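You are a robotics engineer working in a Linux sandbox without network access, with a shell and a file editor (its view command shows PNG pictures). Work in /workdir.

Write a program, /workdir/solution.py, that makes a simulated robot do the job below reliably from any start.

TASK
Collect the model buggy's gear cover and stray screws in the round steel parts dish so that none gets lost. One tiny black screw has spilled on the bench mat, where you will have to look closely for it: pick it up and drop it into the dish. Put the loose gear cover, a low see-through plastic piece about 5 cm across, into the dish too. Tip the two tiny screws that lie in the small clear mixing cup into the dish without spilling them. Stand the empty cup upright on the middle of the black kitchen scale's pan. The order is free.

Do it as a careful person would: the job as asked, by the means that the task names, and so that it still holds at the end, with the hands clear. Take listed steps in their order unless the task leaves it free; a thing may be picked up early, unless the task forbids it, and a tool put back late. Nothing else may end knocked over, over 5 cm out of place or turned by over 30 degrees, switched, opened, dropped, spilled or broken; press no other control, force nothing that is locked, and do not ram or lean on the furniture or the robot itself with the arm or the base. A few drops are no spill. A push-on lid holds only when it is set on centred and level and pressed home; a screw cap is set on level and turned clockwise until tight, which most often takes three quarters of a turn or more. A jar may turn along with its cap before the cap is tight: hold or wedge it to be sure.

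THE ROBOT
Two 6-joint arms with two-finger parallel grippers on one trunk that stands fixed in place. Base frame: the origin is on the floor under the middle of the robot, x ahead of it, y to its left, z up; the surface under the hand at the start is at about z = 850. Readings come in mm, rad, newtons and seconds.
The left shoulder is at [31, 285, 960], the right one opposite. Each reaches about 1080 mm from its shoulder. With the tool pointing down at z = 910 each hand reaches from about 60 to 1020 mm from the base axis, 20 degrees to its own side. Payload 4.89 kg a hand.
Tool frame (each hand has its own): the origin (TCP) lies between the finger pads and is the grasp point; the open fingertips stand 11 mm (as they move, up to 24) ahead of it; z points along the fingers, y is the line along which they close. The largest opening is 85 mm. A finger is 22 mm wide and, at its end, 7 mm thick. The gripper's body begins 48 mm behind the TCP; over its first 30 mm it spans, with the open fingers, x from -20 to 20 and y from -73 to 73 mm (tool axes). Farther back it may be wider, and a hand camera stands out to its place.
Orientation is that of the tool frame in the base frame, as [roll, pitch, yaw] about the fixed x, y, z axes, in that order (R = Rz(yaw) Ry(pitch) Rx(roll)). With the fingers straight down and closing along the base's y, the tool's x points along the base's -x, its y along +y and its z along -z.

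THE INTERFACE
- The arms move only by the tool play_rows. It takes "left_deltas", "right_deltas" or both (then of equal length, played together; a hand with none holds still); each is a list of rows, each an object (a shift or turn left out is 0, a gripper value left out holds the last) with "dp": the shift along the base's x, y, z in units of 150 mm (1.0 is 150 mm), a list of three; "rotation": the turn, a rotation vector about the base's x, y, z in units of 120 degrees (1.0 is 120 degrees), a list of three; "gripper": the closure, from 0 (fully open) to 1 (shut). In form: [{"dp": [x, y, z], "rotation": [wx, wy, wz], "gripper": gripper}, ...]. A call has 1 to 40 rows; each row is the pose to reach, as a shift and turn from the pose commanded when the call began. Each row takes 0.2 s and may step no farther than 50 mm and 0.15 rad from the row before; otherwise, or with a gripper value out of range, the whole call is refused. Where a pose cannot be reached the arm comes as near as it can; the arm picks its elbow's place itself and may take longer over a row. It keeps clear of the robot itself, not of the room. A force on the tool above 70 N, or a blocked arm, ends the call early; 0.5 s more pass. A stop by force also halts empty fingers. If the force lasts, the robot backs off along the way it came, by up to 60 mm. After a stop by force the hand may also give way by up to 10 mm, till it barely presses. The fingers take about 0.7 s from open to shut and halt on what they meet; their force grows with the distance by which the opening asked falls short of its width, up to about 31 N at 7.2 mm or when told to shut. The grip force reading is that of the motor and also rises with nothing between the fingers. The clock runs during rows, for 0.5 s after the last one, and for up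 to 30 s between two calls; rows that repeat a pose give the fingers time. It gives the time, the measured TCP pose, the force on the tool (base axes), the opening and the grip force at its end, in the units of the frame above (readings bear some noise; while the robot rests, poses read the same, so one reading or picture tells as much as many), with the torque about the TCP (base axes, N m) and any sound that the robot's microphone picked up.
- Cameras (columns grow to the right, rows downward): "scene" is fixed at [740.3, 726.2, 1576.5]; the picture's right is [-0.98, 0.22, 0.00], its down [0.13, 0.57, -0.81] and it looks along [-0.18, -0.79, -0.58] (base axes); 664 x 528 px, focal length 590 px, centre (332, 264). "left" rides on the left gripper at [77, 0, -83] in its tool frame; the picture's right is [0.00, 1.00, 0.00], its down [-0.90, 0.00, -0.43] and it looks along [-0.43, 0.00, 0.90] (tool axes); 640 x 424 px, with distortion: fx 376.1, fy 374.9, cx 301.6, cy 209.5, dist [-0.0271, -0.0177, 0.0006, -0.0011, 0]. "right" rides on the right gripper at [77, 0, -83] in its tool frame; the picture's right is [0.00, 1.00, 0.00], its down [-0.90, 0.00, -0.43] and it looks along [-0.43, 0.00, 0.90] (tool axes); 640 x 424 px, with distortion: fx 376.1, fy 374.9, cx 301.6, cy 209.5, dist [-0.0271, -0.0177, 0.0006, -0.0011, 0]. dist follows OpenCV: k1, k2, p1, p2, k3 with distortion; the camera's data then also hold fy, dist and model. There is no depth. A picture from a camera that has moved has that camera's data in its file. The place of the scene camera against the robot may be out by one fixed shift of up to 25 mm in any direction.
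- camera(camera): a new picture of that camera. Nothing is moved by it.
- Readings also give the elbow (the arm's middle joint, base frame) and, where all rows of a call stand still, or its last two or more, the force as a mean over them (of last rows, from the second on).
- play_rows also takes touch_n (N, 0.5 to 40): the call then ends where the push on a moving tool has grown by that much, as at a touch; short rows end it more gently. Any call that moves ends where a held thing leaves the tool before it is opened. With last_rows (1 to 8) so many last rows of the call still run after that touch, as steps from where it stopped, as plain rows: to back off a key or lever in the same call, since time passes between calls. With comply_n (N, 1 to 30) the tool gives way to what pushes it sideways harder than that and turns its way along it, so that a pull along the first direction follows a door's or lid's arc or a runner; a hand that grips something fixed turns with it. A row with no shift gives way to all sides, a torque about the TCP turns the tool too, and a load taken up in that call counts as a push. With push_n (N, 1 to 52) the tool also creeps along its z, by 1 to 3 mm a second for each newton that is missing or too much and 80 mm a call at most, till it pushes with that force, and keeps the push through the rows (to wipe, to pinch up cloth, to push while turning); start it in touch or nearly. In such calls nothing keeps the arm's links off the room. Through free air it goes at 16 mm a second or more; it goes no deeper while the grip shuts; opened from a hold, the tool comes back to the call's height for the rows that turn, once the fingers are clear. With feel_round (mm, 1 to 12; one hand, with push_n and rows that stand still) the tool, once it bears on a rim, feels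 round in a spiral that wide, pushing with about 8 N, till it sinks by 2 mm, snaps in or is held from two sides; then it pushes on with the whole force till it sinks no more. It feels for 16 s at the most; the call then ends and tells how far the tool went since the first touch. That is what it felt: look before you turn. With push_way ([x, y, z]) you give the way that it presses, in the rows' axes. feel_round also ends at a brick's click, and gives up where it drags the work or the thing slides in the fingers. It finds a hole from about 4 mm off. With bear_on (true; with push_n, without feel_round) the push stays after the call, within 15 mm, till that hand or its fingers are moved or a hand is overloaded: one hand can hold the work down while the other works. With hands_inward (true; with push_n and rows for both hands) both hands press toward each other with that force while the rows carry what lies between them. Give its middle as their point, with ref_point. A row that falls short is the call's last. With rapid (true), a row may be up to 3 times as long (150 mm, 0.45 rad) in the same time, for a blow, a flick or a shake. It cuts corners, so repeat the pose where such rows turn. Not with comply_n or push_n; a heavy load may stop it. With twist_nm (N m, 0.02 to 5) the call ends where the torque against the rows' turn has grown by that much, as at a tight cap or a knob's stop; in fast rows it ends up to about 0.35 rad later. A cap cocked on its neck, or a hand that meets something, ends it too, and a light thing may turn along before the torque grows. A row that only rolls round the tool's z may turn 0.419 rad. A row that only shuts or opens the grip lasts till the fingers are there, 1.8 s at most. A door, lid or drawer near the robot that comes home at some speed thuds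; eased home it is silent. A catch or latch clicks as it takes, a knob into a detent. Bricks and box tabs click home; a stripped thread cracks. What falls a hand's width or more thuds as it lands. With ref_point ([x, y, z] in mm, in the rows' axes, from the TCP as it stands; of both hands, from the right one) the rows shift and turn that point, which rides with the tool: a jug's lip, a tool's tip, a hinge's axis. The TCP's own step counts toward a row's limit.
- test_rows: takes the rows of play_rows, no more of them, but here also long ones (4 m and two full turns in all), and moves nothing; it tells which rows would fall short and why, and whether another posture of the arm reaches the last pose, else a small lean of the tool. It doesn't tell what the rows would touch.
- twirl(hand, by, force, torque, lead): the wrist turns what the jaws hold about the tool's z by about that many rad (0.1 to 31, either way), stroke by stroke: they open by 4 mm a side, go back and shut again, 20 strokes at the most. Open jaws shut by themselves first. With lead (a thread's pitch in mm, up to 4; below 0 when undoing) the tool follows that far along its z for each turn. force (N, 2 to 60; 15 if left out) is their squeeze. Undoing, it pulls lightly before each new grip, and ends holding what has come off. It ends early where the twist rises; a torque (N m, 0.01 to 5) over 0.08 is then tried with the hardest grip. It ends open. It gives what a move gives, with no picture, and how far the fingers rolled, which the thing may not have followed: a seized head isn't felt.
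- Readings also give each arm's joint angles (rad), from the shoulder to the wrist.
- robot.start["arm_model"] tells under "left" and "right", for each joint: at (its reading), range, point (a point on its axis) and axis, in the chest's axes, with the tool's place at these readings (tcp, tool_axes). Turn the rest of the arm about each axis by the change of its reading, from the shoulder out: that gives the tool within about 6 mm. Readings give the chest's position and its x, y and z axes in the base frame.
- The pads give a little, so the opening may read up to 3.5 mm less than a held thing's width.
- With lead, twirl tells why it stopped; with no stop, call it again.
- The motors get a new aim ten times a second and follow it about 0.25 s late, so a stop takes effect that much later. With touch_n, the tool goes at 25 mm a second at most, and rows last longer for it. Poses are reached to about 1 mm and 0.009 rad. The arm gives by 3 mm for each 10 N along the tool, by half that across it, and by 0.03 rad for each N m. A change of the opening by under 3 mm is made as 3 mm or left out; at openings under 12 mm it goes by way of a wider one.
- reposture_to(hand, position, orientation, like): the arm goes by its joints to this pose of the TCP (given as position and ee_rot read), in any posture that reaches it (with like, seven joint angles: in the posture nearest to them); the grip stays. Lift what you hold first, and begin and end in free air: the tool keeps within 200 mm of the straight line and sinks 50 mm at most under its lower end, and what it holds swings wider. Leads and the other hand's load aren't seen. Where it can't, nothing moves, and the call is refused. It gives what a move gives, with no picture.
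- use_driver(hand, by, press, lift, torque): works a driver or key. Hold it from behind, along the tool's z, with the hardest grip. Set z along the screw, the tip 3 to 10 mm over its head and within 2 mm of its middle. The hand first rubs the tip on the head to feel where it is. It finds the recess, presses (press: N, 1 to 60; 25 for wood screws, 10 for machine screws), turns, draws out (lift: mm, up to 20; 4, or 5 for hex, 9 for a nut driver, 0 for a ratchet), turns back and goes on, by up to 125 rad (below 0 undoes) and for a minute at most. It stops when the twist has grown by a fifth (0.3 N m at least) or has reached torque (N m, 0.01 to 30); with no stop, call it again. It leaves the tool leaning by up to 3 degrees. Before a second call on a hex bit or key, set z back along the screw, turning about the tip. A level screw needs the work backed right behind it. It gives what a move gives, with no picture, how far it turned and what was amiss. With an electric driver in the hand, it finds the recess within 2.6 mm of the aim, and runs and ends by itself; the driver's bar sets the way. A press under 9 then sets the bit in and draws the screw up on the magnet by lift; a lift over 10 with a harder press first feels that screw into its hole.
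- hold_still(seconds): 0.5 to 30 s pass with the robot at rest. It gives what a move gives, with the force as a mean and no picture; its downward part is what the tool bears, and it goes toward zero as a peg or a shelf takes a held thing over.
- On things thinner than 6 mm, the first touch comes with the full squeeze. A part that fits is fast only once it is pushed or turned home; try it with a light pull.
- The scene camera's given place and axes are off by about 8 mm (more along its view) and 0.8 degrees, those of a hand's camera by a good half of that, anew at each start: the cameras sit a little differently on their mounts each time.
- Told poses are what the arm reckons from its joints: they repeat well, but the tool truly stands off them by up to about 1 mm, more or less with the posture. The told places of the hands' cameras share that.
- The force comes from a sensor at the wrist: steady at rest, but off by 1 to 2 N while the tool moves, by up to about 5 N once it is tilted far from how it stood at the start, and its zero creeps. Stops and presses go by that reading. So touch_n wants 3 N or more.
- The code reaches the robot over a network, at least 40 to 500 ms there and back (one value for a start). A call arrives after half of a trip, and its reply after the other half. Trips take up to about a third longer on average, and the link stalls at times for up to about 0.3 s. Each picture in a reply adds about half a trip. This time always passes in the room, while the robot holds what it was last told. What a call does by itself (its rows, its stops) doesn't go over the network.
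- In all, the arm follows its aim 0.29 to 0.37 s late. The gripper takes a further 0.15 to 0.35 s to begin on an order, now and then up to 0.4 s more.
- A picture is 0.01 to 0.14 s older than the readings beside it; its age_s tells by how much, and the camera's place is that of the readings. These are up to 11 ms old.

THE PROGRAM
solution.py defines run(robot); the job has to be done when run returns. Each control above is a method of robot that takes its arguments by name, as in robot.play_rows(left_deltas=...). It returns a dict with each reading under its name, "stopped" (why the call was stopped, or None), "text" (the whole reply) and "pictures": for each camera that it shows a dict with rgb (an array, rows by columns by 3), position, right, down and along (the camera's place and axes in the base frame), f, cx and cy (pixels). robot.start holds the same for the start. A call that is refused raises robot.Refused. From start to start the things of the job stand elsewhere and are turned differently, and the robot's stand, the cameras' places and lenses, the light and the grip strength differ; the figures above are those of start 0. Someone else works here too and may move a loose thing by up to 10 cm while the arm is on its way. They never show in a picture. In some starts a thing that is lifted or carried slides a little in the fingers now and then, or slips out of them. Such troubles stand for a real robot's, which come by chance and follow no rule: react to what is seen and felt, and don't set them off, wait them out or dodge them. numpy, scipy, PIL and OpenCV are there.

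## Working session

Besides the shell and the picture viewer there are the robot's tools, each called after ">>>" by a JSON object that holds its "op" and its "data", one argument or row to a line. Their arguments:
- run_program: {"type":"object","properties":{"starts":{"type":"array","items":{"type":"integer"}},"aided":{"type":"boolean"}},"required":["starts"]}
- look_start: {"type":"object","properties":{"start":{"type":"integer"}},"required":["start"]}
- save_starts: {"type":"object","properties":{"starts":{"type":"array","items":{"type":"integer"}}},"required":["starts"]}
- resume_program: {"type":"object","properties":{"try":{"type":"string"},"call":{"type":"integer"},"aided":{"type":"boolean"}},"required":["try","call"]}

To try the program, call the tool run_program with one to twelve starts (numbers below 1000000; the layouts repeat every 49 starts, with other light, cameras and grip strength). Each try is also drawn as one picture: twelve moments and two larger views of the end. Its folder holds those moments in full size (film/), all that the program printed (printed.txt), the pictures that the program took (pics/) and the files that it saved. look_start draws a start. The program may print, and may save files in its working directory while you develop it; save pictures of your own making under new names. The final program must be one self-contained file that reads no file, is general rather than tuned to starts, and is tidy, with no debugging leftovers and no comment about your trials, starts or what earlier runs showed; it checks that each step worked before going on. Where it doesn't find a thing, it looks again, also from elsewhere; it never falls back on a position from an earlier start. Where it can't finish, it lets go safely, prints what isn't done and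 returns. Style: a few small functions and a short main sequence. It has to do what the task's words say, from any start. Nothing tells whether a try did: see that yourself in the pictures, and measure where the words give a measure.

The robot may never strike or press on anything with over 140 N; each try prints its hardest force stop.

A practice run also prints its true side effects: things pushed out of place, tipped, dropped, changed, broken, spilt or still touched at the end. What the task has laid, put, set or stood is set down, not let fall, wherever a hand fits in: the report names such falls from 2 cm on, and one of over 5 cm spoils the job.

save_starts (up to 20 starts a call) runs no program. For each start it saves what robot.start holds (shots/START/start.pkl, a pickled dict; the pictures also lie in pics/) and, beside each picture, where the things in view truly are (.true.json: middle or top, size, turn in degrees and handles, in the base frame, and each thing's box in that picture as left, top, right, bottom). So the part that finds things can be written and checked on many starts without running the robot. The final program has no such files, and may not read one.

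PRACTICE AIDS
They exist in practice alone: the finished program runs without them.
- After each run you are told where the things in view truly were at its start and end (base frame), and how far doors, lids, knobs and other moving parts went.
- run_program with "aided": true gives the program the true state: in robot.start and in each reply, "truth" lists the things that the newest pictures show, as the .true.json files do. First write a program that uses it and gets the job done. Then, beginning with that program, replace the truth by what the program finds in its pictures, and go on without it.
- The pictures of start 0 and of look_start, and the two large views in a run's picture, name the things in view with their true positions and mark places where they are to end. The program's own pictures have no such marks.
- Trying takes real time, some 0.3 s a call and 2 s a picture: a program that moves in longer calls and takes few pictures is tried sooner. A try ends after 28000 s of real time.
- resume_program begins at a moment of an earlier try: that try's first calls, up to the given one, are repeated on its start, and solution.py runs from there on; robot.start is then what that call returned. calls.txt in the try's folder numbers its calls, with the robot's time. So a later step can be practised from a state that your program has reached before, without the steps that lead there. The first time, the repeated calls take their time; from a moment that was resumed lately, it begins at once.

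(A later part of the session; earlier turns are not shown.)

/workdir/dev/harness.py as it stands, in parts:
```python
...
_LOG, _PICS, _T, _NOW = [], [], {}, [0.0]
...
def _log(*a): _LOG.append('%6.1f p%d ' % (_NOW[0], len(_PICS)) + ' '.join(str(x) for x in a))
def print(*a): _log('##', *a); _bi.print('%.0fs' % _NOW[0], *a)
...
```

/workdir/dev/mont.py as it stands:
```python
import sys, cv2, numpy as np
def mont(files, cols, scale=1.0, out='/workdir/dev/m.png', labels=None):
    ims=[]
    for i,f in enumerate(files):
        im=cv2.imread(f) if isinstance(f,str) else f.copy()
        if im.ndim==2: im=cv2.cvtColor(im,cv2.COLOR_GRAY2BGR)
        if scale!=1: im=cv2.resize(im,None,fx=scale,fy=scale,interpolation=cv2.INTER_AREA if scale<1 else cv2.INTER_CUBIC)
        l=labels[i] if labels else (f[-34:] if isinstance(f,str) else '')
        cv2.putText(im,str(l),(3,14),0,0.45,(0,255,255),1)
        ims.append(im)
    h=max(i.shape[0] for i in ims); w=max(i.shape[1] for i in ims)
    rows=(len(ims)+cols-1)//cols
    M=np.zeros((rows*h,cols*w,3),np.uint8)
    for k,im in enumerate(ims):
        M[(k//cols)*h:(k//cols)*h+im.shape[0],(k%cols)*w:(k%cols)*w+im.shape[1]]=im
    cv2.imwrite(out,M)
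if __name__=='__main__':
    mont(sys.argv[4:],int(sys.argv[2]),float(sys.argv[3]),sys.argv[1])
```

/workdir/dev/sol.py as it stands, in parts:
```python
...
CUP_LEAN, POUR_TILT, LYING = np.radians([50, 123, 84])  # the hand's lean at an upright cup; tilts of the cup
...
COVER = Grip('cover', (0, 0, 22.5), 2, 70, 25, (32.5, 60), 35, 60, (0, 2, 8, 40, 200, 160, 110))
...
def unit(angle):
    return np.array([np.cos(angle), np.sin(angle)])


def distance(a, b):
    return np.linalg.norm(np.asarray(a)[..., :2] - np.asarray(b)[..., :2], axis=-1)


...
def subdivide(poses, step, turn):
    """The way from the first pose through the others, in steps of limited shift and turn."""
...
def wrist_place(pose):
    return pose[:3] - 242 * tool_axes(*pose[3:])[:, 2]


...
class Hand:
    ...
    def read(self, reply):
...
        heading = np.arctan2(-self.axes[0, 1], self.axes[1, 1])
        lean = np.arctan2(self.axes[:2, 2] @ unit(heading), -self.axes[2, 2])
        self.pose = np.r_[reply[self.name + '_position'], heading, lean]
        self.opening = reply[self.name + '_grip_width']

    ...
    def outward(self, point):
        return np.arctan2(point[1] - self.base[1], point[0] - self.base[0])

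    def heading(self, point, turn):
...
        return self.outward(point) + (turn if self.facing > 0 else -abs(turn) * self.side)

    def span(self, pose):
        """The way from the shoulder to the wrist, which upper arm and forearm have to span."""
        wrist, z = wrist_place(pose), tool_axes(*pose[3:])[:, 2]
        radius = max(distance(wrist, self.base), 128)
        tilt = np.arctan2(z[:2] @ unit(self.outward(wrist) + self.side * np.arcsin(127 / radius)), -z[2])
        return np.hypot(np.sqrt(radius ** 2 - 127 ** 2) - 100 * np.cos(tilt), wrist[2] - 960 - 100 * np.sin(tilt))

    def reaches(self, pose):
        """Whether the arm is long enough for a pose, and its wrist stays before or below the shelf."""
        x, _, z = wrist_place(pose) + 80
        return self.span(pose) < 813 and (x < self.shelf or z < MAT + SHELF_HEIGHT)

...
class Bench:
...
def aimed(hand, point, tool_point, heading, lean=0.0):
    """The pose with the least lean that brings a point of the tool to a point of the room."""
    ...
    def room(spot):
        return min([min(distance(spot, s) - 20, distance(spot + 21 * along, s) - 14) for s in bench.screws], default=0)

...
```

```bash
cd /workdir; sed -n 400,760p dev/sol.py
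```

```text
def cover_lie(view, near):
    """The [x, y] of the cover's widest place and the angle toward its narrow end."""
    circles = [(0, 19.5, 0), (0, 17.5, 11), (21.5, 12, 0), (21.5, 9.5, 11)]
    return best_lie([view], near, 21, 0, circles, [(angle, 0) for angle in np.radians(range(0, 360, 10))], (30, 12), 3)[1]


def cover_in_dish(view, dish):
    """Whether the dish's smooth floor shows more fine edges than a few screws can make."""
    points = grid(dish, 64, 0.5)
    grey = view.flat(points, DISH_FLOOR + 4)[0].mean(2)
    edges = blur(np.abs(blur(grey, 1) - blur(grey, 2)), 1) > 0.01
    return edges[distance(points, dish) < 52].mean() > 0.06


# ---------------------------------------------------------------- moving

class Hand:
    def __init__(self, robot, name, side, places):
        self.robot, self.name, self.side, self.places = robot, name, side, places
        self.base, self.mount = np.array([60.0, 420.0 * side]), np.zeros(6)
        self.load = self.taken_at = None
        self.facing, self.shelf = 1, np.inf
        self.knocks = self.shortfalls = 0
        self.read(robot.start)

    def read(self, reply):
        self.axes = Rot.from_euler('xyz', reply[self.name + '_ee_rot']).as_matrix() * [self.facing, self.facing, 1]
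        heading = np.arctan2(-self.axes[0, 1], self.axes[1, 1])
        lean = np.arctan2(self.axes[:2, 2] @ unit(heading), -self.axes[2, 2])
        self.pose = np.r_[reply[self.name + '_position'], heading, lean]
        self.opening = reply[self.name + '_grip_width']

    @property
    def bulk(self):
        return self.load.bulk if self.load else 0

    def hull(self, opening=None):
        return gripper_hull(opening or self.opening) * [self.facing, 1, 1]

    def look(self):
        picture = self.robot.camera(camera=self.name)['pictures'][self.name]
        return View(picture, self.mount, self.opening, self.bulk)

    def outward(self, point):
        return np.arctan2(point[1] - self.base[1], point[0] - self.base[0])

    def heading(self, point, turn):
        """The heading at a turn from outward; a rolled-over wrist is at its limit and turns inward only."""
        return self.outward(point) + (turn if self.facing > 0 else -abs(turn) * self.side)

    def span(self, pose):
        """The way from the shoulder to the wrist, which upper arm and forearm have to span."""
        wrist, z = wrist_place(pose), tool_axes(*pose[3:])[:, 2]
        radius = max(distance(wrist, self.base), 128)
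        tilt = np.arctan2(z[:2] @ unit(self.outward(wrist) + self.side * np.arcsin(127 / radius)), -z[2])
        return np.hypot(np.sqrt(radius ** 2 - 127 ** 2) - 100 * np.cos(tilt), wrist[2] - 960 - 100 * np.sin(tilt))

    def reaches(self, pose):
        """Whether the arm is long enough for a pose, and its wrist stays before or below the shelf."""
        x, _, z = wrist_place(pose) + 80
        return self.span(pose) < 813 and (x < self.shelf or z < MAT + SHELF_HEIGHT)

    def leaned(self, pose):
        """The pose with as much more lean outward as the arm needs to reach it, or at last drawn in."""
        pose = np.array(pose, float)
        while not self.reaches(pose):
            turn = pose[3] - self.outward(pose)
            if abs(turn) > 0.9:
                pose[3] -= 0.04 * np.sign(turn)
            elif pose[4] < 0.6:
                pose[4] += 0.02
            else:
                pose[:2] -= 3 * unit(self.outward(pose))
        return pose

    def row(self, pose):
        rotation = Rot.from_matrix(tool_axes(*pose[3:]) @ self.axes.T).as_rotvec()
        return {'dp': list((pose - self.pose)[:3] / 150), 'rotation': list(rotation / np.radians(120))}

    def play(self, rows, **limits):
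        """Play rows and tell whether they ended at a touch; any other stop is a mishap."""
        try:
            reply = self.robot.play_rows(**{self.name + '_deltas': rows}, **limits)
        except self.robot.Refused as refusal:
            raise Mishap(f'a move was refused: {refusal}') from None
        self.read(reply)
        stop = reply['stopped'] or ''
        if self.load and ('left the tool' in stop or self.opening < self.load.tight + 1):
            raise Mishap(f'the {self.unload()} slipped out of the fingers')
        if stop and 'as was asked' not in stop:
            self.knocks += 1
            raise Mishap(stop)
        return bool(stop)

    def move(self, *way, step=40, turn=0.12, **limits):
        """Go along straight lines through poses; True if a touch ended the move."""
        for slack in (0.2, 3, 3, 3, 4):
            if all(np.linalg.norm((pose - self.pose) * [1, 1, 1, 50, 50]) < slack for pose in way):
                return False
            poses = subdivide([self.pose, *way], step, turn)
            rows = [self.row(pose) for pose in poses[:38]]
            if self.play(rows + rows[-1:], **limits):
                return True
            way = poses[38:] or poses[-1:]
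        self.shortfalls += 1
        raise Mishap('the arm cannot reach its place')

    def unload(self):
        """Take the load to lie under the fingers from now on, and give its name."""
        grip, self.load = self.load, None
        self.places[grip.name] = np.r_[(self.pose[:3] + self.axes @ grip.point)[:2], 0]
        return grip.name

    def set_opening(self, opening):
        self.play([{'gripper': 1 - opening / OPEN}] * 4)

    def face(self, facing):
        """Roll the hand so that its camera rides behind the fingers (1) or ahead of them (-1)."""
        if facing != self.facing:
            self.facing, roll = facing, self.axes[:, 2] * facing * self.side * 180 / 120
            self.play([{'rotation': list(part * roll)} for part in np.linspace(0, 1, 25)[1:]])


class Bench:
    """The two hands, and what is known of the things on the bench."""

    def __init__(self, robot):
        self.places, self.grabs = Places(), Counter()
        self.hands = [Hand(robot, 'left', 1, self.places), Hand(robot, 'right', -1, self.places)]
        self.surveys, self.tops, self.edge = [], np.zeros(CHART.shape[:2]), None
        self.possible = {name: np.ones(CHART.shape[:2], bool) for name in THINGS}
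        self.screws, self.poured = [], False

    def survey(self):
        """Picture the whole bench from above with both hands, and map it."""
        self.park()
        views, self.edge = [], front_edge([hand.look() for hand in self.hands])
        for hand in self.hands:
            self.park()
            hand.shelf = self.edge + SHELF_BACK
            for x, y, z, heading in SURVEY:
                hand.move(hand.leaned([max(self.edge + x, 280), y * hand.side, z, heading * hand.side, 0]))
                views.append(hand.look())
            calibrate(views[-len(SURVEY):])
        self.surveys.append(views)
        self.tops = np.where(CHART[..., 0] > self.edge + 6, skyline(views), NO_BENCH)
        kept = {'cup': self.places['cup']} if self.floor('cup') else {}
        self.places.clear()
        self.places.update(kept)
        for name in THINGS:
            if name in kept or self.sight(name, views):
                self.tops[self.footprint(name, 14)] = 0
            else:  # places that were ruled out get another chance
                self.possible[name][:] = True

    def sight(self, name, views, near=(0, 0), radius=np.inf):
        """Note where the views show a thing, apart from the others; False if they don't show it."""
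        small = name in ('cup', 'cover')
        allowed = self.possible[name] & (distance(CHART, near) < radius) & (CHART[..., 0] > self.edge + (6 if small else 36))
        if small:
            allowed &= self.tops < 200
            for other in self.places.keys() - {name, 'screw'}:
                allowed &= ~self.footprint(other, 10)
        place = find(name, views, allowed)
        if place is not None:
            self.places[name] = place
        return place is not None

    def near(self, name, other, margin=0):
        """Whether a thing is thought to lie on another one, or within a margin of it."""
        return {name, other} <= self.places.keys() and chart_value(self.footprint(other, margin), self.places[name][None])[0]

    def floor(self, name):
        return PAN_HEIGHT if self.near(name, 'scale') else 0

    def footprint(self, name, margin=0):
        place = self.places[name]
        if name == 'scale':
            return box(220 + 2 * margin, 170 + 2 * margin, place[2], CHART - place[:2])
        return distance(CHART, place) < margin + {'dish': 76, 'cup': 23, 'cover': 26}[name]

    def heights(self, spread, without=()):
        """The height of all that stands on the mat, widened by a spread."""
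        tops = self.tops.copy()
        for name, top in (('scale', PAN_HEIGHT + 3), ('cover', 20), ('dish', DISH_RIM), ('cup', CUP_HEIGHT + self.floor('cup'))):
            if name in self.places and name not in without:
                tops[self.footprint(name)] = top
        return MAT + cv2.dilate(tops, ring(0, spread, grid((0, 0), spread, CELL)).astype(np.uint8))

    def hand_for(self, *points):
        """The hand that is nearer to the points; the other one is parked."""
        hand = min(self.hands, key=lambda h: max(distance(p, h.base) for p in points))
        self.park(but=hand)
        return hand

    def park(self, but=None):
        for hand in self.hands:
            home = np.array([260, 540 * hand.side, 1200, 0, 0], float)
            if hand is not but and distance(hand.pose, home) > 10:
                self.hover(hand, home)

    def hover(self, hand, goal):
        """Go across to the goal or to a point above it, clear of all things; a load stays low."""
        heights, hull = self.heights(16), hand.hull()
        via = [self.detour(hand.pose, goal)] if hand.load and distance(hand.pose, goal) > 150 else []
        way = np.array([hand.pose, *subdivide([hand.pose, *via, goal], 10, 0.04)])
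        safe = np.array([pose[2] - clearance(pose, hull, heights) + 20 + hand.bulk / 3 for pose in way])
        if hand.load:
            way[:, 2] = np.maximum(ndi.maximum_filter(safe, 9), min(hand.pose[2], goal[2]))
        else:
            way[:, 2] = np.maximum(safe.max(), way[:, 2])
        if way[0, 2] > hand.pose[2] + 5:
            hand.move(hand.leaned(way[0]))
        hand.move(*map(hand.leaned, way[::-3][::-1]))

    def detour(self, start, goal):
        """A pose to carry a thing by, so that it stays over bare mat as far as it can."""
        cluttered, middle = (self.heights(24) > MAT).astype(float), (start + goal) / 2
        points, parts = grid(middle[:2], 150, 25).reshape(-1, 2), np.linspace(0, 1, 40)[:, None, None]
        cost = sum(distance(points, end) * (1 + 5 * chart_value(cluttered, end[:2] + parts * (points - end[:2])).mean(0))
                   for end in (start, goal))
        return np.r_[points[np.argmin(cost)], middle[2:]]

    def look_at(self, hand, point, reach, turn=0.0):
        """Picture a point of the mat from about `reach` mm above, or from higher where things stand."""
        heights, heading = self.heights(16), hand.heading(point, turn)
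        slant = 0.16 if hand.bulk > 20 else 0.25
        eye = CAMERA + np.array([-np.sin(slant), 0, np.cos(slant)]) * np.arange(reach, 500, 20)[:, None]
        poses = [aimed(hand, np.r_[point[:2], MAT], tool_point, heading) for tool_point in eye * [hand.facing, 1, 1]]
        clear = [p for p in poses if hand.reaches(p) and clearance(p, hand.hull(), heights) > 12 + hand.bulk / 2]
        if not clear:
            raise Missing('there is no room to look from')
        self.hover(hand, clear[0])
        hand.move(clear[0])
        return hand.look()

    def locate(self, hand, name, turn=0.0):
        """Look at a thing from close by until it is seen where it was thought to be; else rule that place out."""
        reach, aims = THINGS[name][2:]
        with suppress(Missing):
            for side in turn + np.array([0, 0.3, -0.3, 0.15, -0.15]):
                thought = self.places[name]
                views = [self.look_at(hand, thought[:2] + aim * unit(hand.outward(thought) + side), reach, side) for aim in aims]
                if not self.sight(name, views, thought, 130):
                    self.search(hand, name, thought)
                elif distance(self.places[name], thought) < 9:
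                    return views[-1]
        self.possible[name] &= ~self.footprint(name, 15)
        raise Missing(f'the {name} is not seen where it was thought to be')

    def search(self, hand, name, near):
        """Look for a thing from higher up and from three sides of a point."""
        aims = [near[:2] + 70 * unit(hand.outward(near) + side) for side in (-1.6, np.pi, 1.6)]
        if not self.sight(name, [self.look_at(hand, aim, 340) for aim in aims], near, 220):
            raise Missing(f'the {name} is not where it was looked for')


def clearance(pose, hull, heights):
    points = pose[:3] + hull @ tool_axes(*pose[3:]).T
    return np.min(points[:, 2] - chart_value(heights, points))


def aimed(hand, point, tool_point, heading, lean=0.0):
    """The pose with the least lean that brings a point of the tool to a point of the room."""
    while True:
        pose = np.r_[point - tool_axes(heading, lean) @ tool_point, heading, lean]
        if hand.reaches(pose) or lean > 0.7:
            return pose
        lean += 0.01


def grip_plans(bench, hand, grip, place, floor=0, lean=0.0):
    """The poses in which a hand can hold a thing at a place, each with a cost for want of room, lean and skew."""
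    without = [grip.name, 'dish'] if floor == DISH_FLOOR else [grip.name]
    maps = [bench.heights(spread, without) for spread in (4, 10, 18, 28)]
    point = np.r_[place[:2], MAT + floor + grip.height]
    for turn in np.radians(range(-90, 91, 10)):
        pose = aimed(hand, point, grip.point, hand.heading(place, turn), lean)
        if grip is COVER:  # leaning pads reach below the top of its low wall only near their corner
            pose = aimed(hand, point + np.sin(pose[4]) * np.r_[13 * unit(pose[3]), 11.5], grip.point, *pose[3:])
        if grip is SCREW:  # leaning pads come down to the mat only near their corner; level ones do all along
            pose[:3] += tool_axes(*pose[3:])[:, 0] * np.clip(0.2 / max(pose[4], 1e-3) - 1.5, 0, grip.point[0])
        room = [clearance(pose, hand.hull(grip.wide), heights) - 8 * (grip is CUP) for heights in maps]
        room.append(hand.span(pose) - 210)
        skew = np.interp(np.arcsin(abs(np.sin(pose[3] - place[2]))), np.linspace(0, np.pi / 2, 7), grip.skew_costs)
        if hand.reaches(pose):
            yield -np.minimum(room, 0).sum() + grip.lean_cost * pose[4] + skew + 4 * abs(turn), pose


def grip_pose(bench, hand, grip, place, floor=0, lean=0.0):
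    plans = list(grip_plans(bench, hand, grip, place, floor, lean))
    if not plans:
        raise Mishap(f'the {grip.name} is out of reach')
    return min(plans, key=lambda plan: plan[0])[1]


def grip_cost(bench, hand, grip, place):
    return min((plan[0] for plan in grip_plans(bench, hand, grip, place)), default=np.inf)


def hand_to_fetch(bench, grip, place):
    """The hand that can best take a thing from a place to the dish; the other one is parked."""
    def cost(hand):
        points = np.array([place[:2], bench.places['dish'][:2]])
        hindered = distance(points, hand.base * [1, -1]).min() < 350  # by the other arm's shoulder
        return distance(points, hand.base).max() / 10 + 200 * (hindered + hand.shortfalls) + grip_cost(bench, hand, grip, place)

    hand = min(bench.hands, key=cost)
    bench.park(but=hand)
    return hand


def face_for_room(bench, hand, grip, place):
    """Roll the hand over where its camera would else hang low over what stands before a far place."""
    rolled = copy(hand)
    rolled.facing = -1
    if grip_pose(bench, hand, grip, place)[4] > 0.25 and grip_cost(bench, rolled, grip, place) < grip_cost(bench, hand, grip, place) - 25:
        hand.face(-1)


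def pick_up(bench, hand, grip, pose):
    bench.grabs[grip.name] += 1
    bench.hover(hand, pose)
    hand.set_opening(grip.wide)
    if hand.move(pose + (8 if grip is SCREW else 0) * UP, step=5, touch_n=4):
        raise Mishap(f'the fingers met something on their way to the {grip.name}')
    if grip is SCREW:
        hand.move(pose - 6 * UP, step=1.5, touch_n=3)
        hand.move(hand.pose - 2 * UP)
    hand.set_opening(grip.tight)
    if not grip.widths[0] < hand.opening < grip.widths[1]:
        raise Mishap(f'the fingers have no sound hold of the {grip.name}')
    hand.load, hand.taken_at = grip, hand.pose
    bench.places.pop(grip.name, None)
    if grip is not SCREW:  # from now on, look-alikes that have stood on the bench all along are ruled out
        bench.possible[grip.name] &= bench.tops < 12
    hand.move(hand.leaned(hand.pose + 7 * UP), step=1.5)


def set_down(bench, hand, pose):
    """Lower what the hand holds until it rests, let go and rise."""
    bench.hover(hand, pose)
    if hand.move(pose + 18 * UP, step=5, touch_n=4):
        raise Mishap(f'the {hand.load.name} met something on its way down')
    hand.move(pose - 16 * UP, step=1.5, touch_n=3)
    let_go(hand)


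def let_go(hand):
    if hand.load:
        hand.unload()
    hand.set_opening(min(hand.opening + 16, OPEN))
    hand.move(hand.leaned(hand.pose + 55 * UP), step=15)
    hand.set_opening(OPEN)
    hand.face(1)


def recover(bench):
    """After a mishap: put back what is still held, or else lower it where it is, and clear the hands."""
```

```bash
cd /workdir; sed -n 760,1100p dev/sol.py; cat dev/mk.sh; ls dev | head -100
```

```text
    """After a mishap: put back what is still held, or else lower it where it is, and clear the hands."""
    for hand in bench.hands:
        if hand.load:
            with suppress(Mishap):
                set_down(bench, hand, hand.taken_at)
        if hand.load:
            with suppress(Mishap):
                hand.move(np.r_[hand.pose[:2], hand.taken_at[2], hand.pose[3:]], step=5, touch_n=4)
        if hand.opening < OPEN - 3 or hand.facing < 0:
            with suppress(Mishap):
                let_go(hand)


# ---------------------------------------------------------------- the steps

def count_screws(bench, wanted):
    """Whether the dish shows so many screws, seen from up to three sides."""
    hand = bench.hand_for(bench.places['dish'])
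    for turn in (0, 0.9, -0.9):
        view = bench.look_at(hand, bench.places['dish'], 200, turn) if turn else bench.locate(hand, 'dish')
        bench.screws = screws_on_floor(view, bench.places['dish'], 64, DISH_FLOOR + 2, 0.11)
        if len(bench.screws) >= wanted:
            return True
    return False


def screw_spots(bench):
    """Where to look closely: where a screw was left, else where the mat has changed or shows a speck."""
    if 'screw' in bench.places:
        yield bench.places['screw'][:2], FAINT
        return
    if len(bench.surveys) > 1:
        yield from ((spot, FAINT) for spot in screws_on_mat(bench.surveys[-1], FINE_CHART, 1.3, bench.surveys[0])[:5])
    yield from ((spot, CLEAR) for spot in screws_on_mat(bench.surveys[-1], FINE_CHART, 0.7)[:5 * len(bench.surveys)])


def seek_screw(bench, spot, least):
    """The lie of a screw that two close views agree on: a clear one, or right at the spot a fainter one."""
    def specks(near, reach, turn):
        views.append(bench.look_at(hand, near, reach, turn))
        points = grid(near, 128, 0.5)
        return screws_on_mat(views[-1:], points, np.where(distance(points, spot) < 10, least, CLEAR))

    hand, views = hand_to_fetch(bench, SCREW, np.r_[spot, 0]), []
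    with suppress(Mishap):
        for speck in specks(spot, 180, 0)[:2]:
            for screw in specks(speck, 145, 0.3):
                if distance(screw, speck) < 6:
                    return screw_lie([views[0], views[-1]], screw)


def fetch_screw(bench):
    """Find a screw on the mat and drop it into the dish from just above its floor; False if none is found."""
    for spot, least in screw_spots(bench):
        screw = seek_screw(bench, spot, least)
        if screw is not None:
            break
    else:
        return False
    bench.places['screw'] = screw
    hand = hand_to_fetch(bench, SCREW, screw)
    screw = screw_lie([bench.look_at(hand, screw, 140, turn) for turn in (0.6, -0.6)], screw[:2])
    pick_up(bench, hand, SCREW, grip_pose(bench, hand, SCREW, screw))
    bench.locate(hand, 'dish')
    dish = bench.places['dish']
    point = np.r_[dish[:2] + 22 * unit(hand.outward(dish)), MAT + DISH_FLOOR + 6]
    pose = aimed(hand, point, SCREW.point, hand.outward(dish))
    bench.hover(hand, pose)
    hand.move(pose, step=5, touch_n=4)
    let_go(hand)
    return True


def collect_screw(bench):
    if bench.near('screw', 'dish', 60) and count_screws(bench, 1):
        return
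    if not fetch_screw(bench):
        raise Missing('the spilled screw was not found')
    if not count_screws(bench, 1):
        raise Mishap('the spilled screw is not seen in the dish')


def find_pan(bench, hand):
    bench.locate(hand, 'scale')
    return np.r_[bench.places['scale'][:2] + PAN_AHEAD * pan_way(bench.places['scale'], bench.surveys[-1]), 0]


def cup_spots(bench, hand):
    """Where to look for the cup: where it was left, on the mat round there, and all over the scale."""
    if 'cup' in bench.places:
        left = bench.places['cup']
        yield left
        with suppress(Missing):
            bench.places['cup'] = left
            bench.search(hand, 'cup', left)
            yield bench.places['cup']
    scale = bench.places['scale']
    for along, across in product((-60, 0, 60), (-35, 35)):
        yield np.r_[scale[:2] + along * unit(scale[2]) + across * unit(scale[2] + np.pi / 2), 0]


def view_cup(bench, hand):
    """Look at the cup from two sides, note its place, and give its tilt and the views."""
    for spot in cup_spots(bench, hand):
        bench.places['cup'] = spot
        for _ in range(3):
            near = bench.places['cup']
            views = [bench.look_at(hand, near, 220, turn) for turn in (-0.4, 0.4)]
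            score, bench.places['cup'], tilt = cup_lie(views, near, bench.floor('cup'))
            clear, centred = score > (0.36 if bench.floor('cup') else 0.26), distance(near, bench.places['cup']) < 20
            if clear and centred:
                return tilt, views
            if not clear and (centred or tilt):  # a faint standing cup at the picture's side is worth another look
                break
    del bench.places['cup']
    raise Missing('the cup is not where it was left')


def turn_cup(bench, hand, tilt):
    """Give a fallen cup a quarter turn: from its mouth onto its side, or from its side onto its foot."""
    place, floor = bench.places['cup'], bench.floor('cup')
    if tilt > LYING:
        pick_up(bench, hand, FALLEN_CUP, grip_pose(bench, hand, FALLEN_CUP, place, floor + 7, CUP_LEAN))
        set_down(bench, hand, grip_pose(bench, hand, FALLEN_CUP, place, floor, CUP_LEAN + LYING - np.pi))
    else:
        heading = hand.outward(place) + np.arctan(np.tan(place[2] - hand.outward(place)))
        way, point = np.cos(heading - place[2]), np.r_[place[:2], MAT + floor + FALLEN_CUP.height]
        pick_up(bench, hand, FALLEN_CUP, aimed(hand, point, FALLEN_CUP.point, heading, way * (CUP_LEAN - LYING)))
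        set_down(bench, hand, grip_pose(bench, hand, FALLEN_CUP, place, floor + 7, way * CUP_LEAN))


def pour(bench, hand):
    """Bring the cup upright over the dish, tip it there with its lip low, and right it again."""
    dish, turn = bench.places['dish'], 1.2 * hand.side
    bench.hover(hand, np.r_[dish[:2], MAT, hand.outward(dish) + turn, CUP_LEAN])
    bench.locate(hand, 'dish', turn)
    dish = bench.places['dish']
    heading = hand.outward(dish) + hand.side * np.pi / 2
    pose = np.r_[dish[:2] - 15 * unit(heading), MAT + 76, heading, CUP_LEAN - POUR_TILT]
    above = np.r_[pose[:2], pose[2] + 40, heading, 0]
    bench.hover(hand, above)
    hand.move(above, np.r_[pose[:4], CUP_LEAN - np.pi / 2], step=20, turn=0.1)
    hand.move(pose, turn=0.05)
    hand.play([{}] * 6)
    bench.poured = True
    hand.move(above, np.r_[above[:4], CUP_LEAN])


def cup_is_done(bench, hand, pan):
    """Whether the cup stands empty on the middle of the pan; a fallen cup is turned up first."""
    tilt, views = view_cup(bench, hand)
    if tilt:
        turn_cup(bench, hand, tilt)
        raise Mishap('the cup had fallen over')
    if bench.floor('cup') and all(screws_on_floor(view, bench.places['cup'], 16, PAN_HEIGHT + 3, 0.05) for view in views):
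        bench.poured = False
    return bench.poured and distance(bench.places['cup'], pan) < 12


def empty_cup(bench):
    hand = bench.hand_for(bench.places['dish'])
    pan = find_pan(bench, hand)
    if not bench.grabs['cup']:
        bench.locate(hand, 'cup')
    elif cup_is_done(bench, hand, pan):
        return
    pick_up(bench, hand, CUP, grip_pose(bench, hand, CUP, bench.places['cup'], bench.floor('cup'), CUP_LEAN))
    if not bench.poured:
        pour(bench, hand)
    set_down(bench, hand, grip_pose(bench, hand, CUP, pan, PAN_HEIGHT, CUP_LEAN))
    if not cup_is_done(bench, hand, find_pan(bench, hand)):
        raise Mishap('the cup does not stand empty on the middle of the pan')


def check_pour(bench):
    if count_screws(bench, 3):
        return
    bench.survey()
    if fetch_screw(bench):
        raise Mishap('a screw lay on the mat')
    print(f'Only {len(bench.screws)} screws can be told apart in the dish, but none is seen on the mat.')


def holds_cover(bench):
    hand = bench.hand_for(bench.places['dish'])
    view = bench.locate(hand, 'dish')
    dish = bench.places['dish']
    return cover_in_dish(view, dish) or any(cover_in_dish(bench.look_at(hand, dish, 200, turn), dish) for turn in (0.9, -0.9))


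def cover_spot(bench, along):
    """The place in the dish that is most clear of the screws, for a cover whose narrow end points along."""
    def room(spot):
        return min([min(distance(spot, s) - 20, distance(spot + 21 * along, s) - 14) for s in bench.screws], default=0)

    return max((bench.places['dish'][:2] - 6 * along + 18 * unit(angle) for angle in np.radians(range(0, 360, 15))), key=room)


def collect_cover(bench):
    if bench.grabs['cover'] and bench.near('cover', 'dish', 60) and holds_cover(bench):
        return
    hand = hand_to_fetch(bench, COVER, bench.places['cover'])
    bench.places['cover'] = cover = cover_lie(bench.locate(hand, 'cover'), bench.places['cover'])
    face_for_room(bench, hand, COVER, cover)
    lean = grip_pose(bench, hand, COVER, bench.places['dish'], DISH_FLOOR)[4]
    pick_up(bench, hand, COVER, grip_pose(bench, hand, COVER, cover, lean=lean))
    bench.locate(hand, 'dish')
    heading = hand.outward(bench.places['dish'])
    spot = cover_spot(bench, np.sign(np.cos(cover[2] - hand.taken_at[3])) * unit(heading))
    set_down(bench, hand, grip_pose(bench, hand, COVER, np.r_[spot, heading], DISH_FLOOR, hand.taken_at[4]))
    if not holds_cover(bench):
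        raise Mishap('the cover is not seen in the dish')


def attempt(bench, step, tries=10):
    """Try a step until its own checks pass, with a new survey when something is missing or it keeps failing."""
    unmapped = not bench.surveys
    for count in range(1, tries + 1):
        if sum(hand.knocks for hand in bench.hands) > 1:  # something unseen is in the arms' way
            break
        try:
            if unmapped:
                bench.survey()
                unmapped = False
            step(bench)
            return True
        except Mishap as mishap:
            print(f'{step.__name__}: {mishap}')
            unmapped |= isinstance(mishap, Missing) or count % 5 == 0
            recover(bench)
    return False


def run(robot):
    bench = Bench(robot)
    undone = [step for step in (collect_screw, empty_cup, check_pour, collect_cover) if not attempt(bench, step)]
    for step in dict.fromkeys(undone + [empty_cup]):  # what was in the way is gone now; the cup may have been moved
        if not attempt(bench, step):
            print(f'Not done: {step.__name__}.')
    with suppress(Mishap):
        bench.park()
#!/bin/sh
cd /workdir; cat dev/sol.py dev/harness.py > solution.py; python3 -c "import ast;ast.parse(open('solution.py').read())" && echo built
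R.pkl
base.py
c_sum.py
collect.py
coverviews.pkl
cupcases.pkl
cv2.pkl
dishviews.pkl
e1.py
e2.py
e3.py
e4.py
e5.py
e6.py
e7.py
e8.py
e9.py
ed.py
endview.py
endzoom.py
exp45.py
far_sum.py
fix_007_start1.pkl
fix_007_start2.pkl
fix_007_start3.pkl
fix_007_start4.pkl
fix_007_start5.pkl
fix_007_start6.pkl
geo.py
harness.py
hm.py
lay.py
ld.py
m.png
m1.png
maps.pkl
mk.sh
mont.py
o1.txt
o2.txt
p3.py
p4.py
p_sum.py
per.py
prep.py
screwcases.pkl
screwrest.pkl
screwviews.pkl
shelf.py
show.py
sol.py
sol_023.py
sol_026.py
sol_042.py
sol_044.py
sol_t.py
sol_v1.py
sum.sh
t1.py
t10.py
t11.py
t12.py
t13.py
t14.py
t15.py
t16.py
t17.py
t18.py
t19.py
t2.py
t20.py
t21.py
t22.py
t23.py
t24.py
t25.py
t26.py
t27.py
t28.py
t29.py
t3.py
t30.py
t31.py
t32.py
t33.py
t34.py
t4.py
t40.py
t41.py
t42.py
t43.py
t44.py
t45.py
t46.py
t47.py
t48.py
t49.py
t5.py
t50.py
t51.py
```

```bash
cd /workdir; cat dev/harness.py; cat dev/endview.py; cat dev/sum.sh; ls runs | tail -30; nproc
```

```text
# ======== development harness
import pickle as _pk, traceback as _tb, builtins as _bi
np.set_printoptions(precision=1, suppress=True, linewidth=200)
_LOG, _PICS, _T, _NOW = [], [], {}, [0.0]
_NAMES = {'dish': 'steel parts dish', 'cup': 'mixing cup', 'cover': 'clear gear cover', 'scale': 'kitchen scale', 'screw': 'motor screw'}
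def _log(*a): _LOG.append('%6.1f p%d ' % (_NOW[0], len(_PICS)) + ' '.join(str(x) for x in a))
def print(*a): _log('##', *a); _bi.print('%.0fs' % _NOW[0], *a)
def _err(name, p):
    t = _T.get(_NAMES[name]); return None if t is None or p is None else np.round(np.asarray(p[:2]) - t['centre'][:2], 1)
class _Robot:
    def __init__(s, r): s.r, s.start, s.Refused = r, r.start, r.Refused; s.note(r.start)
    def note(s, rep):
        for t in rep.get('truth') or []: _T[t['name']] = t
        _NOW[0] = rep.get('time_s', _NOW[0])
        if rep.get('stopped') and 'as was asked' not in rep['stopped']: _log('STOP', rep['stopped'], rep['left_position'], rep['right_position'])
        for k in rep:
            if 'sound' in k or 'heard' in k: _log('SOUND', rep[k])
        s.last = rep; return rep
    def __getattr__(s, n): return lambda **k: s.note(getattr(s.r, n)(**k))
def _wrap(owner, name, after):
    f = owner[name] if isinstance(owner, dict) else getattr(owner, name)
    def g(*a, **k):
        r = f(*a, **k); after(r, *a, **k); return r
    g.__name__ = name
    owner.__setitem__(name, g) if isinstance(owner, dict) else setattr(owner, name, g)
def _deg(p): return np.r_[p[:3], np.degrees(p[3:])].round()
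_G = globals()
_wrap(Hand, 'look', lambda v, h: _PICS.append(dict(pic=v.picture, mount=h.mount, opening=h.opening, bulk=h.bulk, hand=h.name, pose=h.pose, truth=h.robot.last.get('truth'))))
_wrap(Hand, 'move', lambda r, h, *w, **k: (r or np.linalg.norm(w[-1][:3]-h.pose[:3]) > 2) and _log('touch' if r else 'short', _deg(w[-1]), _deg(h.pose)))
_wrap(Hand, 'set_opening', lambda r, h, o: o < 40 and _log('grip', o, h.opening))
_wrap(_G, 'calibrate', lambda r, v: _log('mount', v[0].mount))
_wrap(_G, 'find', lambda r, n, v, al: _log('find', n, len(v), r, 'score %.2f' % max((s*al).max() for s, _ in THINGS[n][0](v)), 'err', _err(n, r)))
_TOP = [0]
_wrap(_G, 'peaks', lambda r, sc, p, l, a: _TOP.__setitem__(0, np.sort(sc[(sc == ndi.maximum_filter(sc, a))])[::-1][:3].round(3).tolist()))
_wrap(_G, 'screws_on_mat', lambda r, v, p, l, e=(): _log('specks', len(v), 'diff' if e else np.min(l), *r[:3], np.round(_TOP[0], 1), 'err', _err('screw', r[0] if r else None)))
_wrap(_G, 'screws_on_floor', lambda r, v, c, rad, h, l: _log('floor', rad, *[p - c[:2] for p in r], ['%.2f' % t for t in _TOP[0]]))
_wrap(_G, 'cup_lie', lambda r, v, p, f: _log('cup lie', 'floor', f, '%.2f' % r[0], r[1], round(np.degrees(r[2])), 'err', _err('cup', r[1]), 'true', {k: _T.get('mixing cup', {}).get(k) for k in ('tilt', 'yaw')}))
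_wrap(_G, 'cover_in_dish', lambda r, v, p: _log('cover in dish', r))
_wrap(_G, 'grip_pose', lambda r, b, h, n, p, *a, **k: _log('grip pose', n.name, h.name, _deg(r), 'turn', round(np.degrees(r[3]-h.outward(p))), [round(clearance(r, h.hull(n.wide), b.heights(s, without=[n.name]))) for s in (4, 10, 18, 28)]))
_wrap(Bench, 'detour', lambda r, b, s, g: _log('detour', s[:2], r[:2], g[:2]))
_run = run
def run(robot):
    try: _run(_Robot(robot))
    except Exception: _bi.print(_tb.format_exc())
    finally:
        _bi.print('end %.0fs %d pics' % (_NOW[0], len(_PICS)))
        open('log.txt', 'w').write('\n'.join(_LOG) + '\n'); _pk.dump(_PICS, open('views.pkl', 'wb'))
_wrap(_G, 'cover_lie', lambda r, v, p: _log('cover lie', r, 'err', _err('cover', r), 'angle err', 'clear gear cover' in _T and round((np.degrees(r[2]) - _T['clear gear cover']['yaw'] - 47 + 180) % 360 - 180)))
_wrap(_G, 'front_edge', lambda r, v: _log('edge', r))
_wrap(Hand, 'face', lambda r, h, f: f < 0 and _log('face', f, _deg(h.pose), h.robot.last[h.name + '_joint angles']))
_wrap(Bench, 'hover', lambda r, b, h, g: h.pose[0] > 800 and _log('hover', _deg(h.pose)))
_wrap(_G, 'grip_cost', lambda r, b, h, g, p: g is COVER and _log('cost', h.name, h.facing, round(float(r), 1)))
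# endview.py RUN start:dishx,dishy ...  -> last good pictures of the dish and the last picture (cup), from the run's own pics
import sys,glob,json,cv2,numpy as np
sys.path.insert(0,'/workdir/dev')
from mont import mont
run=sys.argv[1]; ims=[]; lab=[]
for a in sys.argv[2:]:
    s,xy=a.split(':'); d=np.array([*map(float,xy.split(',')),864])
    fs=sorted(f for f in glob.glob(f'/workdir/runs/{run}_start{s}/pics/*.json') if 'scene' not in f and 'true' not in f)
    def crop(f,p,r,size):
        c=json.load(open(f)); A=np.array([c['right'],c['down'],c['along']]); q=A@(p-c['position'])
        u,v=q[0]/q[2]*c['f']+c['cx'],q[1]/q[2]*c['f']+c['cy']; R=r*c['f']/q[2]
        if q[2]<50 or q[2]>300 or abs(u-c['cx'])>70 or not 60<v<260: return None
        k=size/(2*R); return cv2.warpAffine(cv2.imread(f[:-4]+'png'),np.array([[k,0,size/2-k*u],[0,k,size/2-k*v]]),(size,size),flags=cv2.INTER_CUBIC)
    for f in fs[::-1]:
        im=crop(f,d,72,290)
        if im is not None: ims.append(im); lab.append(f'{s} {f[-14:-5]}'); break
    last=cv2.imread(fs[-1][:-4]+'png')[40:250,250:355]; ims[-1]=np.hstack([ims[-1],cv2.resize(last,(105,210)).__class__ and np.pad(last,((40,40),(0,0),(0,0)))])
mont(ims,3,1.0,labels=lab)
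#!/bin/sh
# short digest of logs
for d in /workdir/runs/$1_*; do echo "== $d"; grep -E "$2" $d/log.txt | cut -c1-${3:-150}; done
043_start149
043_start153
043_start155
043_start230
044_start39
044_start40
044_start41
044_start42
044_start43
044_start44
044_start45
044_start46
044_start47
044_start48
047_start43
047_start44
047_start45
048_start40
048_start44
048_start45
049_start45
050_start15
050_start31
050_start37
050_start40
050_start9
050_start94
051_start143
051_start192
051_start94
2
```

```bash
cd /workdir; grep -vE "find|specks|floor|hover" runs/050_start40/log.txt | cut -c1-170 | head -90; cat runs/050_start40/printed.txt | head -20
```

```text
   8.3 p2 edge 204.0
  38.4 p15 mount [ 2.7 -0.4  6.7  1.3 -0.6 -3.1]
  75.3 p28 mount [-0.5  4.3  5.  -2.1  3.7 -2.6]
 126.3 p32 grip pose screw right [671.  55. 875.  38.   0.] turn 0 [1, 1, 1, -5]
 133.9 p32 grip 18 17.6
 137.8 p32 touch [671.  55. 869.  38.   0.] [672.  55. 874.  38.  -0.]
 141.7 p32 grip 0 4.7
 143.8 p32 short [672.  55. 881.  38.  -0.] [671.  55. 879.  38.  -0.]
 143.8 p32 detour [671.3  55.1] [614.  -40.4] [ 306.7 -285.8]
 159.7 p33 grip 20.7 20.9
 185.6 p37 grip pose cup right [379. 124. 889.  60.  50.] turn 0 [20, 20, 20, 20]
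 195.5 p37 grip 37 43.9
 197.6 p37 detour [378.8 124.1] [ 333.4 -186.9] [ 288. -298.]
 206.3 p37 ## empty_cup: the arm cannot reach its place
 206.3 p37 detour [ 339.7 -142. ] [359.3  -9. ] [378.9 124.1]
 214.5 p37 touch [379. 124. 873.  60.  50.] [379. 124. 889.  60.  50.]
 241.1 p41 grip pose cup right [380. 126. 889.  60.  50.] turn 0 [20, 20, 20, 20]
 252.3 p41 grip 37 43.9
 254.4 p41 detour [379.3 126.2] [333.6 -60.9] [ 288. -298.]
 280.2 p42 grip pose cup right [359. 288. 907.  67.  50.] turn 0 [17, 17, 17, 17]
 280.2 p42 detour [ 285.2 -284.6] [297.2 -98.4] [359.1 287.9]
 292.3 p42 touch [359. 288. 891.  67.  50.] [360. 288. 906.  67.  50.]
 326.0 p47 cost left 1 21.6
 326.0 p47 cost right 1 183.5
 339.0 p48 cover lie [877.  -62.    1.6] err [-1. -6.] angle err -1
 339.0 p48 grip pose cover left [873. -65. 877.  39.  30.] turn 70 [7, 7, 2, 2]
 339.0 p48 cost left -1 448.0
 339.0 p48 cost left 1 135.8
 339.0 p48 grip pose cover left [ 288. -298.  888.   -2.    0.] turn 70 [-20, -20, -20, -20]
 339.0 p48 grip pose cover left [873. -65. 877.  39.  30.] turn 70 [7, 7, 2, 2]
 352.4 p48 grip 25 34.6
 355.1 p48 STOP stopped in row 6 (left hand): the held thing left the tool; the commanded pose is now the measured one [871.9, -65.3, 886.0] [260.4, -540.1, 1200.8]
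 355.1 p48 ## collect_cover: the cover slipped out of the fingers
 361.2 p48 cost left 1 33.1
 361.2 p48 cost right 1 341.6
 370.7 p50 cover lie [885.  -52.    1.2] err [-2. -5.] angle err -4
 370.7 p50 grip pose cover left [881. -56. 877.  40.  33.] turn 70 [7, 7, 2, -4]
 370.7 p50 cost left -1 792.0
 370.7 p50 cost left 1 51.0
 370.7 p50 grip pose cover left [ 288. -298.  888.   -2.    0.] turn 70 [-20, -20, -20, -20]
 370.7 p50 grip pose cover left [881. -56. 877.  40.  33.] turn 70 [7, 7, 2, -4]
 384.3 p50 grip 25 34.6
 386.4 p50 detour [881.3 -55.6] [565.9 -71.4] [ 300.5 -337.2]
 398.1 p50 ## collect_cover: the arm cannot reach its place
 398.1 p50 detour [ 323.1 -314.3] [576.9 -60.3] [880.7 -56.4]
 409.6 p50 touch [881. -56. 862.  40.  33.] [880. -57. 878.  40.  33.]
 415.8 p50 cost left 1 75.7
 415.8 p50 cost right 1 526.2
 421.2 p51 cover lie [887. -50.   1.] err [-3. -5.] angle err -4
 421.2 p51 grip pose cover left [883. -54. 877.  40.  33.] turn 70 [7, 7, 7, 1]
 421.2 p51 cost left -1 814.5
 421.2 p51 cost left 1 43.5
 421.2 p51 grip pose cover left [ 288. -298.  888.   -2.    0.] turn 70 [-20, -20, -20, -20]
 421.2 p51 grip pose cover left [883. -54. 877.  40.  33.] turn 70 [7, 7, 7, 1]
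 436.3 p51 grip 25 35.3
 438.4 p51 detour [882.7 -53.3] [566.6 -70.3] [ 300.5 -337.2]
 450.7 p51 ## collect_cover: the arm cannot reach its place
 450.7 p51 detour [ 323.3 -314.5] [553.2 -84. ] [883.1 -53.5]
 460.8 p51 touch [883. -54. 861.  40.  33.] [883. -54. 891.  40.  33.]
 466.9 p51 cost left 1 260.6
 466.9 p51 cost right 1 655.9
 484.7 p52 cover lie [890. -45.   1.] err [-4. -4.] angle err 4
 484.7 p52 grip pose cover right [890. -45. 875.  44.   1.] turn 20 [-130, -130, -131, -173]
 484.7 p52 grip pose cover right [ 288. -298.  888.   -2.    0.] turn -30 [-20, -20, -20, -20]
 484.7 p52 grip pose cover right [890. -45. 875.  44.   1.] turn 20 [-130, -130, -131, -173]
 502.1 p52 grip 25 34.9
 504.1 p52 detour [890.4 -45.1] [582.3 -61.8] [ 324.3 -278.6]
 514.4 p53 grip pose cover right [ 270. -314.  889.   27.    1.] turn 0 [-20, -20, -20, -20]
 523.9 p53 touch [ 270. -314.  873.   27.    1.] [ 270. -314.  895.   27.    1.]
 533.0 p54 cover in dish True
206s empty_cup: the arm cannot reach its place
355s collect_cover: the cover slipped out of the fingers
398s collect_cover: the arm cannot reach its place
451s collect_cover: the arm cannot reach its place
end 565s 58 pics
```

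```bash
cd /workdir; cp dev/sol.py dev/sol_050.py; python3 - <<'E'
import re
s=open('dev/sol.py').read()
def rep(a,b):
    global s
    assert s.count(a)==1,(a,s.count(a)); s=s.replace(a,b)
rep('''        pose = aimed(hand, point, grip.point, hand.heading(place, turn), lean)
        if grip is COVER:  # leaning pads reach below the top of its low wall only near their corner
            pose = aimed(hand, point + np.sin(pose[4]) * np.r_[13 * unit(pose[3]), 11.5], grip.point, *pose[3:])
''','''        pose = aimed(hand, point, grip.point, hand.heading(place, turn), lean)
        skew = np.interp(np.arcsin(abs(np.sin(pose[3] - place[2]))), np.linspace(0, np.pi / 2, 7), grip.skew_costs)
        if grip is COVER:  # leaning pads reach below the top of its low wall only near their corner
            pose = aimed(hand, point + np.sin(pose[4]) * np.r_[17 * unit(pose[3]), 10], grip.point, *pose[3:])
            skew *= 1 + 4 * pose[4]
''')
rep('''        room.append(hand.span(pose) - 210)
        skew = np.interp(np.arcsin(abs(np.sin(pose[3] - place[2]))), np.linspace(0, np.pi / 2, 7), grip.skew_costs)
        if hand.reaches(pose):
            yield -np.minimum(room, 0).sum() + grip.lean_cost * pose[4] + skew + 4 * abs(turn), pose
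''','''        cramped = np.clip(np.negative(room), 0, [np.inf, 60, 30, 20]).sum() + max(210 - hand.span(pose), 0)
        if hand.reaches(pose):
            yield cramped + grip.lean_cost * pose[4] + skew + 4 * abs(turn), pose
''')
rep('''        """The pose with as much more lean outward as the arm needs to reach it, or at last drawn in."""
        pose = np.array(pose, float)
''','''        """The pose with as much more lean outward as the arm needs to reach it, or at last drawn in."""
        pose = np.array(pose, float)
''')
rep('''    unmapped = not bench.surveys
    for count''','''    unmapped = not bench.surveys
    for hand in bench.hands:
        hand.shortfalls = 0
    for count''')
open('dev/sol.py','w').write(s)
E
cat > dev/t60.py <<'E'
import sys; sys.path.insert(0,'/workdir/dev')
import numpy as np, sol
from sol import *
class R: start={'right_ee_rot':[3.14,0,3.14],'right_position':[0,0,0],'right_grip_width':85}
h=Hand(R,'right',-1,{})
a=np.array([378.8,124.1,900,np.radians(60),CUP_LEAN]); g=np.array([288,-298,850,h.outward([288,-298])-1.2,CUP_LEAN])
for via in ([333.4,-186.9],[333.6,-60.9]):
    v=np.r_[via,((a+g)/2)[2:]]
    for p in subdivide([a,v,g],40,1):
        p[2]=950
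        print(p[:2].round(),np.degrees(p[3:]).round(),'span',round(h.span(p)),'wrist',wrist_place(p).round(), round(float(distance(wrist_place(p),h.base))))
    print()
E
python3 dev/t60.py
```

```text
[373.  85.] [54. 50.] span 332 wrist [ 263.  -64. 1106.] 410
[367.  46.] [47. 50.] span 298 wrist [ 242.  -90. 1106.] 377
[362.   7.] [41. 50.] span 267 wrist [ 222. -114. 1106.] 346
[356. -31.] [35. 50.] span 237 wrist [ 204. -137. 1106.] 317
[350. -70.] [29. 50.] span 208 wrist [ 188. -159. 1106.] 291
[ 345. -109.] [22. 50.] span 182 wrist [ 173. -179. 1106.] 266
[ 339. -148.] [16. 50.] span 158 wrist [ 161. -199. 1106.] 243
[ 333. -187.] [10. 50.] span 135 wrist [ 151. -218. 1106.] 221
[ 322. -215.] [-3. 50.] span 140 wrist [ 137. -205. 1106.] 228
[ 311. -242.] [-15.  50.] span 149 wrist [ 132. -193. 1106.] 238
[ 299. -270.] [-28.  50.] span 162 wrist [ 136. -183. 1106.] 249
[ 288. -298.] [-41.  50.] span 180 wrist [ 147. -177. 1106.] 258

[370.  87.] [50. 50.] span 335 wrist [ 250.  -55. 1106.] 412
[361.  50.] [40. 50.] span 307 wrist [ 218.  -69. 1106.] 385
[352.  13.] [30. 50.] span 285 wrist [ 191.  -79. 1106.] 365
[343. -24.] [20. 50.] span 267 wrist [ 168.  -87. 1106.] 351
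[334. -61.] [10. 50.] span 253 wrist [ 151.  -92. 1106.] 340
[327. -95.] [ 3. 50.] span 238 wrist [ 142. -103. 1106.] 328
[ 321. -129.] [-5. 50.] span 224 wrist [ 136. -114. 1106.] 316
[ 314. -163.] [-12.  50.] span 213 wrist [ 133. -124. 1106.] 304
[ 308. -196.] [-19.  50.] span 202 wrist [ 132. -136. 1106.] 293
[ 301. -230.] [-26.  50.] span 194 wrist [ 135. -148. 1106.] 282
[ 295. -264.] [-33.  50.] span 186 wrist [ 140. -162. 1106.] 270
[ 288. -298.] [-41.  50.] span 180 wrist [ 147. -177. 1106.] 258
```

```bash
cd /workdir; python3 - <<'E'
s=open('dev/sol.py').read()
def rep(a,b):
    global s
    assert s.count(a)==1,(a,s.count(a)); s=s.replace(a,b)
rep('''        """The pose with as much more lean outward as the arm needs to reach it, or at last drawn in."""
        pose = np.array(pose, float)
''','''        """The pose with its lean changed as far as the arm needs to reach it, or at last drawn in."""
        pose = np.array(pose, float)
        while self.span(pose) < 180 and pose[4] > 0.02:
            pose[4] -= 0.02
''')
open('dev/sol.py','w').write(s)
h=open('dev/harness.py').read()
h=h.replace("""def print(*a): _log('##', *a); _bi.print('%.0fs' % _NOW[0], *a)""","""_BAD = [0]
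def print(*a):
    _log('##', *a); _bi.print('%.0fs' % _NOW[0], *a); _BAD[0] += 1
    if _BAD[0] > 6: raise RuntimeError('abort')""")
open('dev/harness.py','w').write(h)
E
sh dev/mk.sh
```

```text
built
```

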